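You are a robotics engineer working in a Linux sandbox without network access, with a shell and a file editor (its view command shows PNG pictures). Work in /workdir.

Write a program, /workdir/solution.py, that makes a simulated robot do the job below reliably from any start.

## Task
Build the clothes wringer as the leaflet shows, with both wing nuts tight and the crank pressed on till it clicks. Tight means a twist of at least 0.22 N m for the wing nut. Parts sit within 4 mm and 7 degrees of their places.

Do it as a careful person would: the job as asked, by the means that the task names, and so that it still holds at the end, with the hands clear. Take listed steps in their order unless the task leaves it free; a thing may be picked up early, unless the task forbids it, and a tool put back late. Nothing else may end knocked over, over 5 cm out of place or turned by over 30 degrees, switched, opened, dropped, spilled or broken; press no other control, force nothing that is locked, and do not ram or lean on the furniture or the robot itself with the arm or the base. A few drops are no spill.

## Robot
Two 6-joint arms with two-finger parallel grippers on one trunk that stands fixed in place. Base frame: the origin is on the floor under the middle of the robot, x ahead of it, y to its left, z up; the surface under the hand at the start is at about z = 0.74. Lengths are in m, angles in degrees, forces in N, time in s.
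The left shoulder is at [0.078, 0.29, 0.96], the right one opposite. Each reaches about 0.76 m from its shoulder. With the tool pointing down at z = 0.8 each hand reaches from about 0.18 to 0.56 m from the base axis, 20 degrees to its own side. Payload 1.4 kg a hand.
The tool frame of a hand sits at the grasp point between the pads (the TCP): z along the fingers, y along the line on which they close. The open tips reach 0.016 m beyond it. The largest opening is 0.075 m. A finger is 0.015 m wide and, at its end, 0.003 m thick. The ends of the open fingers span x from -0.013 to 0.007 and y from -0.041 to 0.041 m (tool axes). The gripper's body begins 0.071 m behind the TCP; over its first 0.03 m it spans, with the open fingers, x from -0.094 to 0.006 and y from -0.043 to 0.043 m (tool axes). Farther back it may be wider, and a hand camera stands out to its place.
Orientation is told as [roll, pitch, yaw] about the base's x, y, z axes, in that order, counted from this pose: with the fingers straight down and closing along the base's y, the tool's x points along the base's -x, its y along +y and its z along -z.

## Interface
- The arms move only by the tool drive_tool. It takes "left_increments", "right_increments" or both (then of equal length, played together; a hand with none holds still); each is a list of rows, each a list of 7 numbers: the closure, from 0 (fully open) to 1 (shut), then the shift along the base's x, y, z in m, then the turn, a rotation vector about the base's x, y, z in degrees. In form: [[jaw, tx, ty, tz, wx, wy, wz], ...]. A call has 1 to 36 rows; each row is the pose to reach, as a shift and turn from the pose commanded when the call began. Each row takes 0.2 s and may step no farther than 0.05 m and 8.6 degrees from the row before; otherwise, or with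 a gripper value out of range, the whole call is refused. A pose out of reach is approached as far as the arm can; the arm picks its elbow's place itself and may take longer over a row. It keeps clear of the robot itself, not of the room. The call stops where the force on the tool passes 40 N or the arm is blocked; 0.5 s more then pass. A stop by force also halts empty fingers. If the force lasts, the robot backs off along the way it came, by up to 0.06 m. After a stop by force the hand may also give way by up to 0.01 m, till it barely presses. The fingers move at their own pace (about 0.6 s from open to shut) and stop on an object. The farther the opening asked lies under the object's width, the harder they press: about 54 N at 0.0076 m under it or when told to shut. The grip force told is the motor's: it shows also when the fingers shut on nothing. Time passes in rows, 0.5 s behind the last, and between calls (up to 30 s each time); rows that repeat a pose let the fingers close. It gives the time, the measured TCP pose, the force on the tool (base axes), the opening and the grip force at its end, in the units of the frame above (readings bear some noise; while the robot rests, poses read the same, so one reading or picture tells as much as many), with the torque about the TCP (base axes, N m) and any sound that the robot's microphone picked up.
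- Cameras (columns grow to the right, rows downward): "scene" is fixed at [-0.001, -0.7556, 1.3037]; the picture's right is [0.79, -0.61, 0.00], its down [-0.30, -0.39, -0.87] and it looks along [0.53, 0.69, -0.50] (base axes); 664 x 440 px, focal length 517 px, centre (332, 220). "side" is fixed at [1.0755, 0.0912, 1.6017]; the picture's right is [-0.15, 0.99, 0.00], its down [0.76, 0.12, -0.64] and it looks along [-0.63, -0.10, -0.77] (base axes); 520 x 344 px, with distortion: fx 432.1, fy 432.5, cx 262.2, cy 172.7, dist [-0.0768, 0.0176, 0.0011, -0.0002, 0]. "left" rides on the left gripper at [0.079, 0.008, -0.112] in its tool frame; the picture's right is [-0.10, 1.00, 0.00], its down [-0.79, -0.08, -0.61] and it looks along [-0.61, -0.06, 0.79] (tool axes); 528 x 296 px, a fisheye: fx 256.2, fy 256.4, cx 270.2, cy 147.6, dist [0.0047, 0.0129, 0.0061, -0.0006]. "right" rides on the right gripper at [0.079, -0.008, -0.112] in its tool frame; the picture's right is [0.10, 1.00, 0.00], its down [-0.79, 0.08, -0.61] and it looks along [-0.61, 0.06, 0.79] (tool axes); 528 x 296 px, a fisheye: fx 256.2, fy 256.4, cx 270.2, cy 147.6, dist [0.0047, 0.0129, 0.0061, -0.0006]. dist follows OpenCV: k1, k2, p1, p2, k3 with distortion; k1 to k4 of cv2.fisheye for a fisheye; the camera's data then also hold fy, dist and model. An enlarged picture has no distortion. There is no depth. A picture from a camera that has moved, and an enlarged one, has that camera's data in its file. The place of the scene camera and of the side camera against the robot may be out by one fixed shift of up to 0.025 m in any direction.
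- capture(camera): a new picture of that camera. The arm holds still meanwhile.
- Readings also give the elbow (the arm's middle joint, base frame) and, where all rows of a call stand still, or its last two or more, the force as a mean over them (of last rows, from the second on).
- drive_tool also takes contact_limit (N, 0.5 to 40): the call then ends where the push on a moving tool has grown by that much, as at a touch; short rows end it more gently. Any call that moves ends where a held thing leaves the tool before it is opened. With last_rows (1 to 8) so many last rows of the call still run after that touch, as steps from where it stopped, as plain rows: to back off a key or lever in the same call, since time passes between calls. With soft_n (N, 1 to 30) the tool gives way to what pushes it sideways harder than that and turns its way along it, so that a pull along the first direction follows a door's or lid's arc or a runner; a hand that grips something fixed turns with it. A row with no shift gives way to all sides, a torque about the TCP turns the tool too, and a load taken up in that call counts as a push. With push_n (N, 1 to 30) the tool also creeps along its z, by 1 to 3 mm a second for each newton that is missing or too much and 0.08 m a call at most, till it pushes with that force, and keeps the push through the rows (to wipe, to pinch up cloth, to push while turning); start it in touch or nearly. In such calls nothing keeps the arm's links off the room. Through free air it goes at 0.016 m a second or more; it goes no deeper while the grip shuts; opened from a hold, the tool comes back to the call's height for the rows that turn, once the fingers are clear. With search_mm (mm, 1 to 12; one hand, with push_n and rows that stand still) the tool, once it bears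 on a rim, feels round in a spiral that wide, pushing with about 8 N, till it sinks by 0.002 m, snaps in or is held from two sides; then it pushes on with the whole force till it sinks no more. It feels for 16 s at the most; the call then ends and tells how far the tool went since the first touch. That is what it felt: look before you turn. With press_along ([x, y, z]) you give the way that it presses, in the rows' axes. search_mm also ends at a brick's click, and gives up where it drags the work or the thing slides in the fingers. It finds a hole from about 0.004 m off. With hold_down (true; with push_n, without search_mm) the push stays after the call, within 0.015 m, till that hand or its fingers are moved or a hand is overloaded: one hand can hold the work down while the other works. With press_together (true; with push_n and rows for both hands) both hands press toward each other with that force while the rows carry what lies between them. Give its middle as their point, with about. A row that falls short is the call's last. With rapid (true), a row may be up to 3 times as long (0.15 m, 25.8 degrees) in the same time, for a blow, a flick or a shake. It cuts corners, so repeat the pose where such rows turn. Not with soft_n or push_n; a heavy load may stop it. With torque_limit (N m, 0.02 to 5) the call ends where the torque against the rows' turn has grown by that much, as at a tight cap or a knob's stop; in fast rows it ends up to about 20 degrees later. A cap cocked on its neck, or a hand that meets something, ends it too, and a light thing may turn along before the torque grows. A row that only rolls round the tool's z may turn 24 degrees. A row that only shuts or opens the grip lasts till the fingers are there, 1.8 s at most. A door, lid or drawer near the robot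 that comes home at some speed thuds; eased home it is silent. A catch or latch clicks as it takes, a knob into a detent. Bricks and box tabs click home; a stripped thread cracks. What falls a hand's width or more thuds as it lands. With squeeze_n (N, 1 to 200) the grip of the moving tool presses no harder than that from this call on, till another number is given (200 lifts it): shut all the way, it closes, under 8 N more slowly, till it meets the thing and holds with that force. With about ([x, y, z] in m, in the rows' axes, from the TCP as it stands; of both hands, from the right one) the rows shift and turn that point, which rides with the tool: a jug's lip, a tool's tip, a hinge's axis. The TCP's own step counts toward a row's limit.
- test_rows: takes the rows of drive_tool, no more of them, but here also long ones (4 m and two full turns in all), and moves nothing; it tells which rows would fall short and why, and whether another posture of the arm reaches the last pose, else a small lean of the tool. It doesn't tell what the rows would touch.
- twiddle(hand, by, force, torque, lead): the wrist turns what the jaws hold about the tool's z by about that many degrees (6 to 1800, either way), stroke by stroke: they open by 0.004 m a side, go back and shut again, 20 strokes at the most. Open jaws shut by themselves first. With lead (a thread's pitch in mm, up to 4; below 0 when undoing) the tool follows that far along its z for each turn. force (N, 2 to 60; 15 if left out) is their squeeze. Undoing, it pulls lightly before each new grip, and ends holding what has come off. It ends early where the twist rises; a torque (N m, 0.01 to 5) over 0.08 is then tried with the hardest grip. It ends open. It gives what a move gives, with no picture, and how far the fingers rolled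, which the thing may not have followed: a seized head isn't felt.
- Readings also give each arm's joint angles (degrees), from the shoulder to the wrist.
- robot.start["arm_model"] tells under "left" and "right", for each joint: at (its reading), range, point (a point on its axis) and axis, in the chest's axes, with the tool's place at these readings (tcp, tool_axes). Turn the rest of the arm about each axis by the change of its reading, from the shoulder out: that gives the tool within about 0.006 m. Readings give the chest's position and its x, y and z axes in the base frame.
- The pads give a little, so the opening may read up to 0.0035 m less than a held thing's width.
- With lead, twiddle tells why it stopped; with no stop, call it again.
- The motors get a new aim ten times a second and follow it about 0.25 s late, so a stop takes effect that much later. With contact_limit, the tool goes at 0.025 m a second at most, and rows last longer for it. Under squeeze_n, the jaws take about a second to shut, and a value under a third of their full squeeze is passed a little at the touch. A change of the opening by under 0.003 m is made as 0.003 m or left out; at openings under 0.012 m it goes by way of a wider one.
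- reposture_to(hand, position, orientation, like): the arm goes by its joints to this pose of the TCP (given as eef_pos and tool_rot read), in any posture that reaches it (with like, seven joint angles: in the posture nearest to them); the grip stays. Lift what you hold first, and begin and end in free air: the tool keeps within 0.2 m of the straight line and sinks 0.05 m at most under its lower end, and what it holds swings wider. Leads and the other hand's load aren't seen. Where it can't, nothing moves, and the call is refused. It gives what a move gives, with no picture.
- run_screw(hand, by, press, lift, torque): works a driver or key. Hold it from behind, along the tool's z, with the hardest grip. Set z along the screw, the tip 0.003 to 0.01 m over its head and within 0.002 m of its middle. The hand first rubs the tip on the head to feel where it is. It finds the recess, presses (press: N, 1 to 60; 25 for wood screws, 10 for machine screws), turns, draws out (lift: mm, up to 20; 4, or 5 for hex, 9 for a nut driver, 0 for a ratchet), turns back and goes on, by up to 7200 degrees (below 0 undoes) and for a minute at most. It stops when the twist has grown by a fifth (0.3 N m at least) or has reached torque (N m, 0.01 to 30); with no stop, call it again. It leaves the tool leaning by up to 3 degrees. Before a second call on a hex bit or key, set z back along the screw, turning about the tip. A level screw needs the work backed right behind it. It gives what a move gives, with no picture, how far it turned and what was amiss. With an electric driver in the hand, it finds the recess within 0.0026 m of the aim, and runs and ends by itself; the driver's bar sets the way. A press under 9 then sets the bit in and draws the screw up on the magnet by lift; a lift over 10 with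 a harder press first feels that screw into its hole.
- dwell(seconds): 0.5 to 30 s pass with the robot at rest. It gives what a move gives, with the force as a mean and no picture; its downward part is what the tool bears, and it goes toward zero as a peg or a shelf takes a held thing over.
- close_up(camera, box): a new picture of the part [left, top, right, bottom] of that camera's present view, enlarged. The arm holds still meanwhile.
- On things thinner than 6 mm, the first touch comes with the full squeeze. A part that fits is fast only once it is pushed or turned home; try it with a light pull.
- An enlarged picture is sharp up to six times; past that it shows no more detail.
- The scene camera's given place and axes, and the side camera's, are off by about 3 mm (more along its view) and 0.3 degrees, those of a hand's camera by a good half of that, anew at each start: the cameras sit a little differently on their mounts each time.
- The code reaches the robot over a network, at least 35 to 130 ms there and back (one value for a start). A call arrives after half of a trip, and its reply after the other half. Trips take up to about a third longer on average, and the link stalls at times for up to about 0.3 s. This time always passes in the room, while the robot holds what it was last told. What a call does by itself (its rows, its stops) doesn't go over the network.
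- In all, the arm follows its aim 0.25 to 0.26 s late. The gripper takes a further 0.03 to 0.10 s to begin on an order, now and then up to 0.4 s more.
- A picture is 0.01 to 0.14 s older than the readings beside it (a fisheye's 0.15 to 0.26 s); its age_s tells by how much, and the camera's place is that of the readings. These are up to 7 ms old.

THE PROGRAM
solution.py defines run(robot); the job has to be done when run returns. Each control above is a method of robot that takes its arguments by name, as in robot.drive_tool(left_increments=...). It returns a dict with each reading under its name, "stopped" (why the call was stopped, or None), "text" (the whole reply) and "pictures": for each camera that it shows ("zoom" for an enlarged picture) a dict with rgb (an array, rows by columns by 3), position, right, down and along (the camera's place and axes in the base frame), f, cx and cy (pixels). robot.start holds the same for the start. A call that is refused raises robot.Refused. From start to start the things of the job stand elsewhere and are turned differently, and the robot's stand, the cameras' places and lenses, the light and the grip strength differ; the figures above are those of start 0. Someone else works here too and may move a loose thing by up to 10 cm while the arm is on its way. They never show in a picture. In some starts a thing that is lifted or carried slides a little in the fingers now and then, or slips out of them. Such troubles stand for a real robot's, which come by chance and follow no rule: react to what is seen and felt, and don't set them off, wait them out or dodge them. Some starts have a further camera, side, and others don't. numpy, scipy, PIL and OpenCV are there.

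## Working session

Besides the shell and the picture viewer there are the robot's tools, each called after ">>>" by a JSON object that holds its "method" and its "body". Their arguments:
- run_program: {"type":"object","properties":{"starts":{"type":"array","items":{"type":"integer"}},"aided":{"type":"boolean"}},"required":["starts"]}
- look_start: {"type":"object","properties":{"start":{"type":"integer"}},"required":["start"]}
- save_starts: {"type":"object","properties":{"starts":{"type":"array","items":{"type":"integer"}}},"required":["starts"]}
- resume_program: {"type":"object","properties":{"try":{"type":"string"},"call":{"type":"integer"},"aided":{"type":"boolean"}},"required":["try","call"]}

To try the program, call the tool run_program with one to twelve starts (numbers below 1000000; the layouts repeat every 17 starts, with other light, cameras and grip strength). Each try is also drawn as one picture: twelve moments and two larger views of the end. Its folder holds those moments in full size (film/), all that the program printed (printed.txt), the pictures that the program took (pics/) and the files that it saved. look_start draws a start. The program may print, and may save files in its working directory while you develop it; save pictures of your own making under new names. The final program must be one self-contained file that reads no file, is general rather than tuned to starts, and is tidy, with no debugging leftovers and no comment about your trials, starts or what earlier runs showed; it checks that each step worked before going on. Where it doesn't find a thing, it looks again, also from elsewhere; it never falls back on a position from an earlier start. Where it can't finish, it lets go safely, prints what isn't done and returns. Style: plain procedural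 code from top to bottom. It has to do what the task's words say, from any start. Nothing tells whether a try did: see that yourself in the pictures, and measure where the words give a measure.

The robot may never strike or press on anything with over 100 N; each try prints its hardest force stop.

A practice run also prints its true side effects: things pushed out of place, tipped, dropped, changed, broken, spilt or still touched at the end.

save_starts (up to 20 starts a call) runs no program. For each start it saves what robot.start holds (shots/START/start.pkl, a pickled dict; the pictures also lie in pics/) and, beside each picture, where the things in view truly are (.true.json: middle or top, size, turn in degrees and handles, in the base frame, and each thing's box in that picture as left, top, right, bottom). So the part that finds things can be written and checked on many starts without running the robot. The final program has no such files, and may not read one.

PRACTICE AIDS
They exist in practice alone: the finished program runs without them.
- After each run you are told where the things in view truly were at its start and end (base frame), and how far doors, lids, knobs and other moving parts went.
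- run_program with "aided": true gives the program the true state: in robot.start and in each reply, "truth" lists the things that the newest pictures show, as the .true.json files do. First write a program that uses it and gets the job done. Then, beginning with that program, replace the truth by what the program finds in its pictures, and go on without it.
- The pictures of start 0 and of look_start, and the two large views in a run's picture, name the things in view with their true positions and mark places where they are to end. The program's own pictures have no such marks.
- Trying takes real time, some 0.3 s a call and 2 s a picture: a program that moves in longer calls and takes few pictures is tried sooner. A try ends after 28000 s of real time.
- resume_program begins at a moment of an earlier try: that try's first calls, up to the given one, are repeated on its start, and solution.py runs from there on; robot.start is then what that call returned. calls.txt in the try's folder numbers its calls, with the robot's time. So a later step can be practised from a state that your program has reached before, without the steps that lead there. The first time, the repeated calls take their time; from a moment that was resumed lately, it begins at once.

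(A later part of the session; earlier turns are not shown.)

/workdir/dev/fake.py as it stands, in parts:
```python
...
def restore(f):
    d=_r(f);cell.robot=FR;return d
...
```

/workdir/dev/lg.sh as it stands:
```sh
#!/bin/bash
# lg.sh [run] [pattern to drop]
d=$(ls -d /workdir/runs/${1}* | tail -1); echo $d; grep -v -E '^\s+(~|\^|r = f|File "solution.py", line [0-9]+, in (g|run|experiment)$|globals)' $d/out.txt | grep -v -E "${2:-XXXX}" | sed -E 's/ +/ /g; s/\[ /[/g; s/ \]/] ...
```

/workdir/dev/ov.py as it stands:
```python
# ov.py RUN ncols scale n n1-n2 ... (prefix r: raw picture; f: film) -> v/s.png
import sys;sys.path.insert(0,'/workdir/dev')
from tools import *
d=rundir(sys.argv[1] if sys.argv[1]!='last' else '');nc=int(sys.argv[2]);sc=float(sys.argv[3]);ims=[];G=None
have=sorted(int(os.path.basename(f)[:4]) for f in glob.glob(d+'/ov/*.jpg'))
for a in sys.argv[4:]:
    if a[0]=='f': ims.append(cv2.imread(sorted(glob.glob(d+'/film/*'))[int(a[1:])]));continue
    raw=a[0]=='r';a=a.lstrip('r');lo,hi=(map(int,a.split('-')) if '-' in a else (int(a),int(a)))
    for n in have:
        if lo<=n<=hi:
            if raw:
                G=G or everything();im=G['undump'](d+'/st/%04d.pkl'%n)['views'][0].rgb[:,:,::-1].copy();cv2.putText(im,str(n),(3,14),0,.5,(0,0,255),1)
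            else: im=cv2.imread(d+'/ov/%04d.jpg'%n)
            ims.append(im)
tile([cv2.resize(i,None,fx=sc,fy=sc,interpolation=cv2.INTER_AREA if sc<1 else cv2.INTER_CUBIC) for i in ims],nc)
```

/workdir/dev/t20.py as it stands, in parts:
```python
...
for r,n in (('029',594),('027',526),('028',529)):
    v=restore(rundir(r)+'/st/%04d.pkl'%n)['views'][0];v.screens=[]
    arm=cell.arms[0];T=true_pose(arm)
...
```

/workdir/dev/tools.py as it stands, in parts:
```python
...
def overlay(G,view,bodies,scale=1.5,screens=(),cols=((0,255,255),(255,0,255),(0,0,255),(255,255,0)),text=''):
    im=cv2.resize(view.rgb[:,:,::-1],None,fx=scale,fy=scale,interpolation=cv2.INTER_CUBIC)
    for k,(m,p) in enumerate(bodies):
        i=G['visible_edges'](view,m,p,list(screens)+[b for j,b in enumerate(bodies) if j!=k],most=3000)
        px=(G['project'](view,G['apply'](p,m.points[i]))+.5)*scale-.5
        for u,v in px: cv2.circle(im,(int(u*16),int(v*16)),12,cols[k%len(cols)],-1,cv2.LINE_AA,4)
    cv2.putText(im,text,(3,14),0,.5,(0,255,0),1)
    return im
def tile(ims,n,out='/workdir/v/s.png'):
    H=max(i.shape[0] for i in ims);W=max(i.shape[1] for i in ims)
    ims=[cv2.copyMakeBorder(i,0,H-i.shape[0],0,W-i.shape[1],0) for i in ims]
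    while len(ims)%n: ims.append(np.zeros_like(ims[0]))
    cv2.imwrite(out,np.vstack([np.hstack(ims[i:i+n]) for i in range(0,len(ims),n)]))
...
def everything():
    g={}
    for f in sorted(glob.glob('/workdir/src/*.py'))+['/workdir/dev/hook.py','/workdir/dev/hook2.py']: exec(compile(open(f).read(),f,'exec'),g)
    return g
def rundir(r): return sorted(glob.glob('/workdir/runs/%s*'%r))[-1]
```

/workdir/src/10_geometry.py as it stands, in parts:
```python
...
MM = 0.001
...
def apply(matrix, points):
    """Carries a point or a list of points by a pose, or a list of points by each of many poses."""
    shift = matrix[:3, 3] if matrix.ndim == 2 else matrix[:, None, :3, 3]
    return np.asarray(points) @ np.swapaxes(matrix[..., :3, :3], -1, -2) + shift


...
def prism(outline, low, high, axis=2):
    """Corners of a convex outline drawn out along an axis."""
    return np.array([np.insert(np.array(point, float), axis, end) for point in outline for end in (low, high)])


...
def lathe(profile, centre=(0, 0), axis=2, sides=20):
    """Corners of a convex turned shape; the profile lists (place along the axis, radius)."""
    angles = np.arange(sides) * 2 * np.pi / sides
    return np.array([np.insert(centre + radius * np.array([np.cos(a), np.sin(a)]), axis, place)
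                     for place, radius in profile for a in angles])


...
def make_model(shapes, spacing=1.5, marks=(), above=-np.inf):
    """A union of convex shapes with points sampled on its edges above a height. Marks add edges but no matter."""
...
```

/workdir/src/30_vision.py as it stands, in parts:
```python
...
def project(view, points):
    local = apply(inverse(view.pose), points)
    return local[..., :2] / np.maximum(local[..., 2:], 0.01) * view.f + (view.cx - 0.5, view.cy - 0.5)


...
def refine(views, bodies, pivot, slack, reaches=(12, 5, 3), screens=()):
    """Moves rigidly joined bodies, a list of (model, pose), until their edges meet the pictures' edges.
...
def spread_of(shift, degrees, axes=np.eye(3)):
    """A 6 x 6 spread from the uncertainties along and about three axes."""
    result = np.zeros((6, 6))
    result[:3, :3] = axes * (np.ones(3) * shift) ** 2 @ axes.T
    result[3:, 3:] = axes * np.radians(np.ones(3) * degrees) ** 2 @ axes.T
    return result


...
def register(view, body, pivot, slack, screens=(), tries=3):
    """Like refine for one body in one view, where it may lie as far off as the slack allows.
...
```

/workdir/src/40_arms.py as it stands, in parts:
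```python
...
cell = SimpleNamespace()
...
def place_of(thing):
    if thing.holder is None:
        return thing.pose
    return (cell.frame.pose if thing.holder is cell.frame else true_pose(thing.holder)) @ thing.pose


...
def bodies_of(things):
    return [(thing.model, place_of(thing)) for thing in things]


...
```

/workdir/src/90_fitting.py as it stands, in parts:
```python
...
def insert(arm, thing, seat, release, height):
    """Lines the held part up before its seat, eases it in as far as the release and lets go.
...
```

```bash
cd /workdir; dev/lg.sh "" " fit " | cut -c1-400
```

```text
/workdir/runs/036_start0
[810 1426s] TAKE l crank [-156.2 -292. 19.3] w22 tilt36 yaw-42 [0. -40. -55.5]
crank: the crank was missed by the fingers
[830 1475s] TAKE l crank [-156.9 -308.5 18.5] w6 tilt40 yaw-68 [0. -2.8 -30.]
[839 1488s] took 6.2 [0.1 0. -0.6] [0. -0.2 0.]
[841 1490s] PASS [271.7 93.4 909.6] [23.51 -40.73 56.77] tilt5 yaw-122
[844 1497s] TAKE r crank [-268.1 22.2 151.7] w22 tilt57 yaw109 [0. -40. -55.5]
[852 1510s] took 20.8 [0. -1.3 -1.2] [-0.3 0. 0.]
[857 1517s] INSERT r crank [0. -171. 89.2] h0 tilt39 yaw85
[860 1524s] M r L36 [-2.9 -201.1 93.5] [-0.5 -0.5 0.9] v [1.3] F [-4. 1. 1.]
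[863 1532s] M l L36 [-3.9 -201.1 92.4] [-0.6 -0.8 0.8] v [0.8] F [-3. 1. 1.]
[864 1532s] M l L36 [-4.4 -201.1 92.4] [-0.7 -0.9 0.8] v [0.7] F [-3. 1. 1.]
[865 1535s] settle r [-1.9 -0.2 -0.6] [-0.2 0.2 0.]
[867 1535s] M lr L22 [-1.6 -193.3 88.6] [-0.2 0. 0.] v [0.6] F [3. -1. -2.]
[868 1539s] settle r [0.3 -0.6 1.] [-0.1 -0.4 -0.1]
[870 1539s] M lr L22 [0. -193.6 90.5] [-0.1 -0.5 -0.] v [0.6] F [2. -1. -2.]
[871 1542s] settle r [-0.1 -0.8 1.6] [0.1 -0.2 0.]
[873 1542s] M lr L22 [-0.2 -194. 91.2] [0.2 -0.3 0.1] v [0.6] F [2. -1. -1.]
[874 1545s] settle r [0.4 -0.8 -0.4] [0.1 -0.1 0.1]
[876 1545s] M lr L22 [0.4 -193.7 89.1] [0.1 -0.1 0.] v [0.5] F [0. -1. -0.]
[879 1548s] M lr L8 [0.7 -184.9 87.9] [0.1 0.1 -0.5] v [0.5] F [3. -2. -2.]
[882 1551s] M lr L8 [1.2 -183.9 86.7] [0.1 0.3 -1.] v [0.5] F [2. -4. -2.]
[887 1556s] M lr UNSEEN L0 [0. -171. 89.2] [0. 0. -0.] v [3.7] F 
[887 1556s] ended at [0. -171. 89.2] [0. 0. 0.]
[887 1556s] == CK crank wall 170 cpu 28
[892 1572s] settle l [-1.9 0.8 -4.5] [-0. 1. 0.3]
[894 1574s] settle l [-0.5 1.6 -1.8] [-0.2 0.3 0.1]
[895 1576s] touch tilt65 yaw-75 [0.9 135.6 50.5] [7.6 2.8 -2.]
Traceback (most recent call last):
RuntimeError: the crank is not on the shaft
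[900 1592s] END wall 237 cpu 37
```

```bash
cd /workdir; python3 dev/ov.py last 5 0.6 813-830 878-882 886-900; dev/lg.sh "" | sed -n '/^\[810/,/^\[830/p;/^\[881/,/^\[887/p' | cut -c1-150
```

```text
[810 1426s] TAKE l crank [-156.2 -292. 19.3] w22 tilt36 yaw-42 [0. -40. -55.5]
[815 1436s] fit l crank 0.77 n133 x4 e45 [-2.6 -1.4 2.4] [0.2 -1.8 -0.8]
[817 1438s] fit l crank 0.75 n170 x5 e54 [-0.3 0.1 1.2] [0.2 -1.7 0.2]
crank: the crank was missed by the fingers
[827 1458s] fit r frame 0.68 n72 x1 e18 [-0.3 -2.8 1.6] [-0. 0.1 0.3]
[829 1462s] fit r frame 0.75 n40 x2 e12 [-1.2 -3.2 -1.8] [-0.1 0. -0.]
[830 1475s] TAKE l crank [-156.9 -308.5 18.5] w6 tilt40 yaw-68 [0. -2.8 -30.]
[881 1551s] fit l frame 0.68 n286 x1 e75 [-0.1 -0. 0.1] [0.1 0.2 0.1]
[881 1551s] fit l crank 0.73 n179 x33 e43 [-1.1 -1.1 1.9] [1.3 -0.7 -0.1]
[881 1551s] fit l crank 0.75 n179 x0 e58 BOLD [-1.7 -0.6 2.4] [1.4 -1.1 -0.4]
[882 1551s] fit r frame 0.59 n147 x8 e23 [-1.1 0.8 0.5] [0. -0. 0.]
[882 1551s] fit r frame 0.61 n145 x1 e27 BOLD [-1.3 2.2 -0.1] [0.1 -0.1 1.2]
[882 1551s] fit r crank 0.69 n123 x2 e33 [-0.2 -0. 0.8] [0.1 -0.1 -0.1]
[882 1551s] M lr L8 [1.2 -183.9 86.7] [0.1 0.3 -1.] v [0.5] F [2. -4. -2.]
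[886 1556s] fit l frame 0.68 n282 x2 e72 [0.4 -0. -0.3] [0.2 0.1 0.]
[886 1556s] fit l crank 0.41 n85 x34 e-12 [4.2 6.6 -9.9] [-1.2 1.7 -0.5]
[886 1556s] fit l crank 0.48 n50 x18 e-3 BOLD [4.1 10.7 -22.] [-14.5 0.2 -0.3]
[887 1556s] fit r frame 0.63 n278 x38 e45 [-0.3 3.2 -0.4] [-0.1 -0.9 0.1]
```

View /workdir/v/s.png

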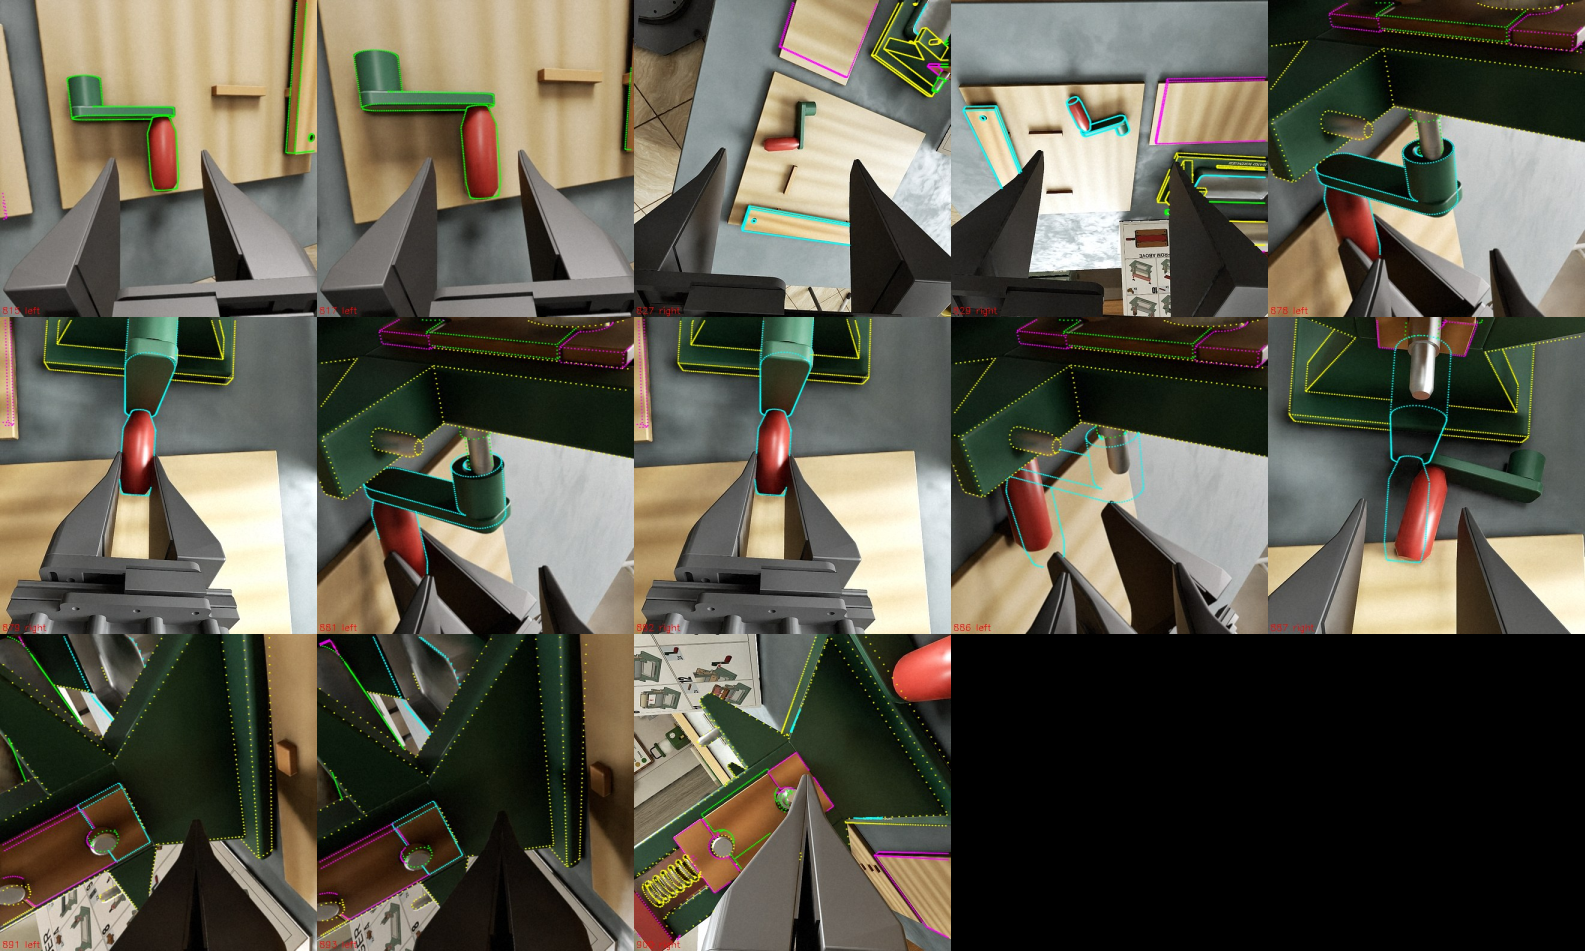

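```bash
cd /workdir; cat > /tmp/d3.py <<'E'
import sys;sys.path.insert(0,'/workdir/dev')
from tools import *
G=everything();globals().update(G)
ims=[]
def crop(run,n,pt,r,S=400):
    d=restore(rundir(run)+'/st/%04d.pkl'%n);v=d['views'][0]
    p=apply(cell.frame.pose,np.array(pt)*MM) if len(pt)==3 else None
    u=project(v,p) if p is not None else np.array(pt,float)
    M=np.array([[S/2/r,0,S/2-u[0]*S/2/r],[0,S/2/r,S/2-u[1]*S/2/r]])
    im=cv2.warpAffine(v.rgb[:,:,::-1],M,(S,S),flags=cv2.INTER_CUBIC);im=(255*(im/255.)**.6).astype(np.uint8);cv2.putText(im,str(n),(3,14),0,.5,(0,0,255),1);ims.append(im)
for n in (864,866,875,881): crop('036',n,(0,-178,89),70)
crop('036',887,(0,-165,89),50);crop('036',900,(0,-165,89),50);crop('035',895,(0,-165,89),90);crop('036',817,(200,200),170)
tile(ims,4)
E
python3 /tmp/d3.py
```

```text
(no output)
```

View /workdir/v/s.png

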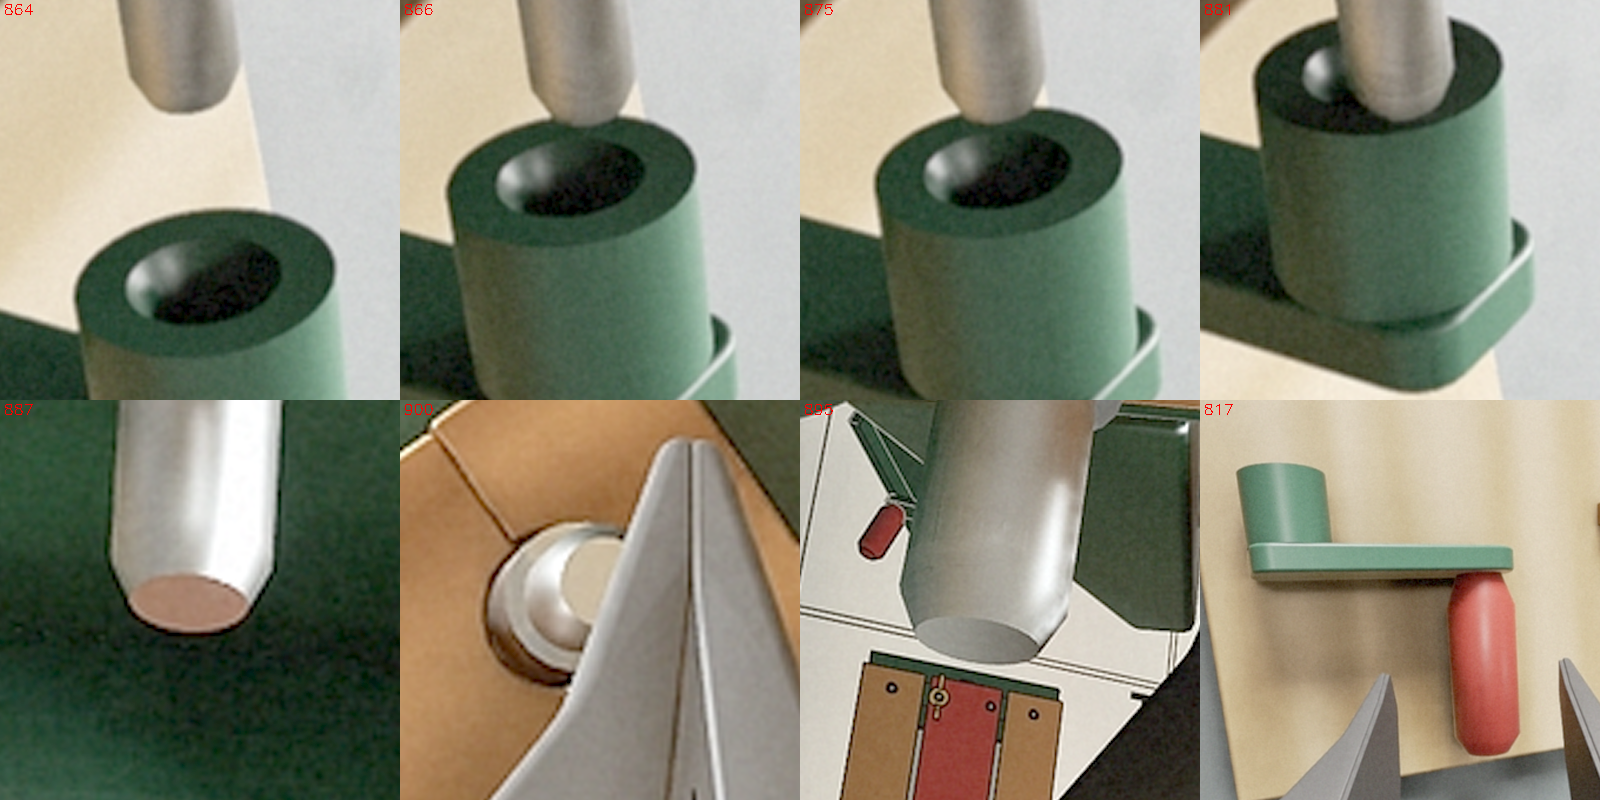

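```bash
cd /workdir; sed -n '812,826p' runs/036_start0/calls.txt | cut -c1-260; ls runs/036_start0 runs/036_start0/film; python3 dev/ov.py last 2 1 r817 r827
```

```text
812 1431.5 s drive_tool
813 1435.4 s drive_tool
814 1436.4 s drive_tool
815 1436.5 s close_up
816 1438.4 s drive_tool
817 1438.5 s close_up
818 1440.5 s drive_tool
819 1441.5 s drive_tool
820 1443.2 s drive_tool
821 1444.3 s drive_tool
822 1446.4 s drive_tool
823 1450.8 s drive_tool
824 1454.4 s drive_tool
825 1455.4 s drive_tool
826 1458.4 s drive_tool
runs/036_start0:
calls.txt
film
film.png
out.txt
ov
pics
printed.txt
solution.py
st

runs/036_start0/film:
00_1419s.png
01_1419s.png
02_1495s.png
03_1495s.png
04_1495s.png
05_1495s.png
06_1574s.png
07_1574s.png
08_1574s.png
09_1574s.png
10_1592s.png
11_1592s.png
```

```bash
cd /workdir; cat > /tmp/d4.py <<'E'
import sys;sys.path.insert(0,'/workdir/dev')
from tools import *
G=everything();globals().update(G)
def model(p):
    w,top,bot,r,th,L,hr,hl,arm_,h1,h2,h3=p
    ring=[(a*(w-r)+r*np.cos(t),(top-r if b>0 else -bot+r)+r*np.sin(t)) for q,(a,b) in enumerate(((1,1),(-1,1),(-1,-1),(1,-1))) for t in (q+np.linspace(0,1,5))*np.pi/2]
    return make_model([prism(ring,-th,0,axis=1),lathe([(0,hr),(hl,hr)],axis=1),lathe([(-th,6.3),(-h1,L),(-h2,L),(-h3,h3r)],(0,-arm_),axis=1)],1.0,[lathe([(hl-.1,6.2),(hl,6.2)],axis=1)])
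h3r=8
V=[]
for f in sorted(glob.glob(rundir('036')+'/st/0*.pkl')):
    n=int(f[-8:-4])
    if n>883 or n in(827,829):continue
    d=restore(f);v=d['views'][0];c=[t for t in cell.things if t.kind=='crank']
    if not c: continue
    sc=bodies_of(t for t in cell.things if t is not c[0]);P=place_of(c[0])
    fit=register(v,(c[0].model,P),apply(P,c[0].model.centre),spread_of(.004,3),sc)
    if fit.count>90 and n not in (867,869,870,872,873,876,879): V.append((n,v,fit.motion@P,sc))
print([v[0] for v in V])
def score(p):
    m=model(p);t=0;c=0
    for n,v,P,sc in V:
        f=refine([v],[(m,P)],apply(P,m.centre),spread_of(.002,2),(6,4,3),sc);t+=f.score;c+=1
    return t/c
p=np.array([10.5,10.5,66,4,5.6,11.1,10.5,18.6,55.5,17.3,51.6,61]);best=score(p);print(best)
for step in (1,1,.5,.3):
    for k in range(len(p)):
        for s in (1,-1):
            while True:
                q=p.copy();q[k]+=s*step*(.5 if k in(0,4,5,6) else 1);b=score(q)
                if b>best+1e-4: p,best=q,b
                else: break
    print(best,p)
m=model(p);ims=[]
for n,v,P,sc in V[:12:2]:
    f=refine([v],[(m,P)],apply(P,m.centre),spread_of(.002,2),(6,4,3),sc);ims.append(overlay(G,v,[(m,f.motion@P)],1,sc,text=str(n)))
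tile(ims,3)
E
time python3 /tmp/d4.py
```

```text
[815, 817, 834, 836, 841, 844, 847, 849, 857, 859, 860, 864, 866, 875, 878, 881, 882]
0.7343145967194226
0.7842018853663755 [10.5 10.5 62.   5.   5.6 10.6 10.5 18.6 54.5 15.3 55.6 61. ]
0.7842018853663755 [10.5 10.5 62.   5.   5.6 10.6 10.5 18.6 54.5 15.3 55.6 61. ]
0.7958039505957654 [10.5  10.5  61.5   5.    5.6  10.6  10.75 18.6  54.5  15.3  55.6  61.5 ]
0.8004595699292114 [10.5  10.5  61.5   5.3   5.75 10.6  10.75 18.3  54.5  15.9  55.6  61.5 ]
real	1m15.532s
user	1m15.777s
sys	0m0.134s
```

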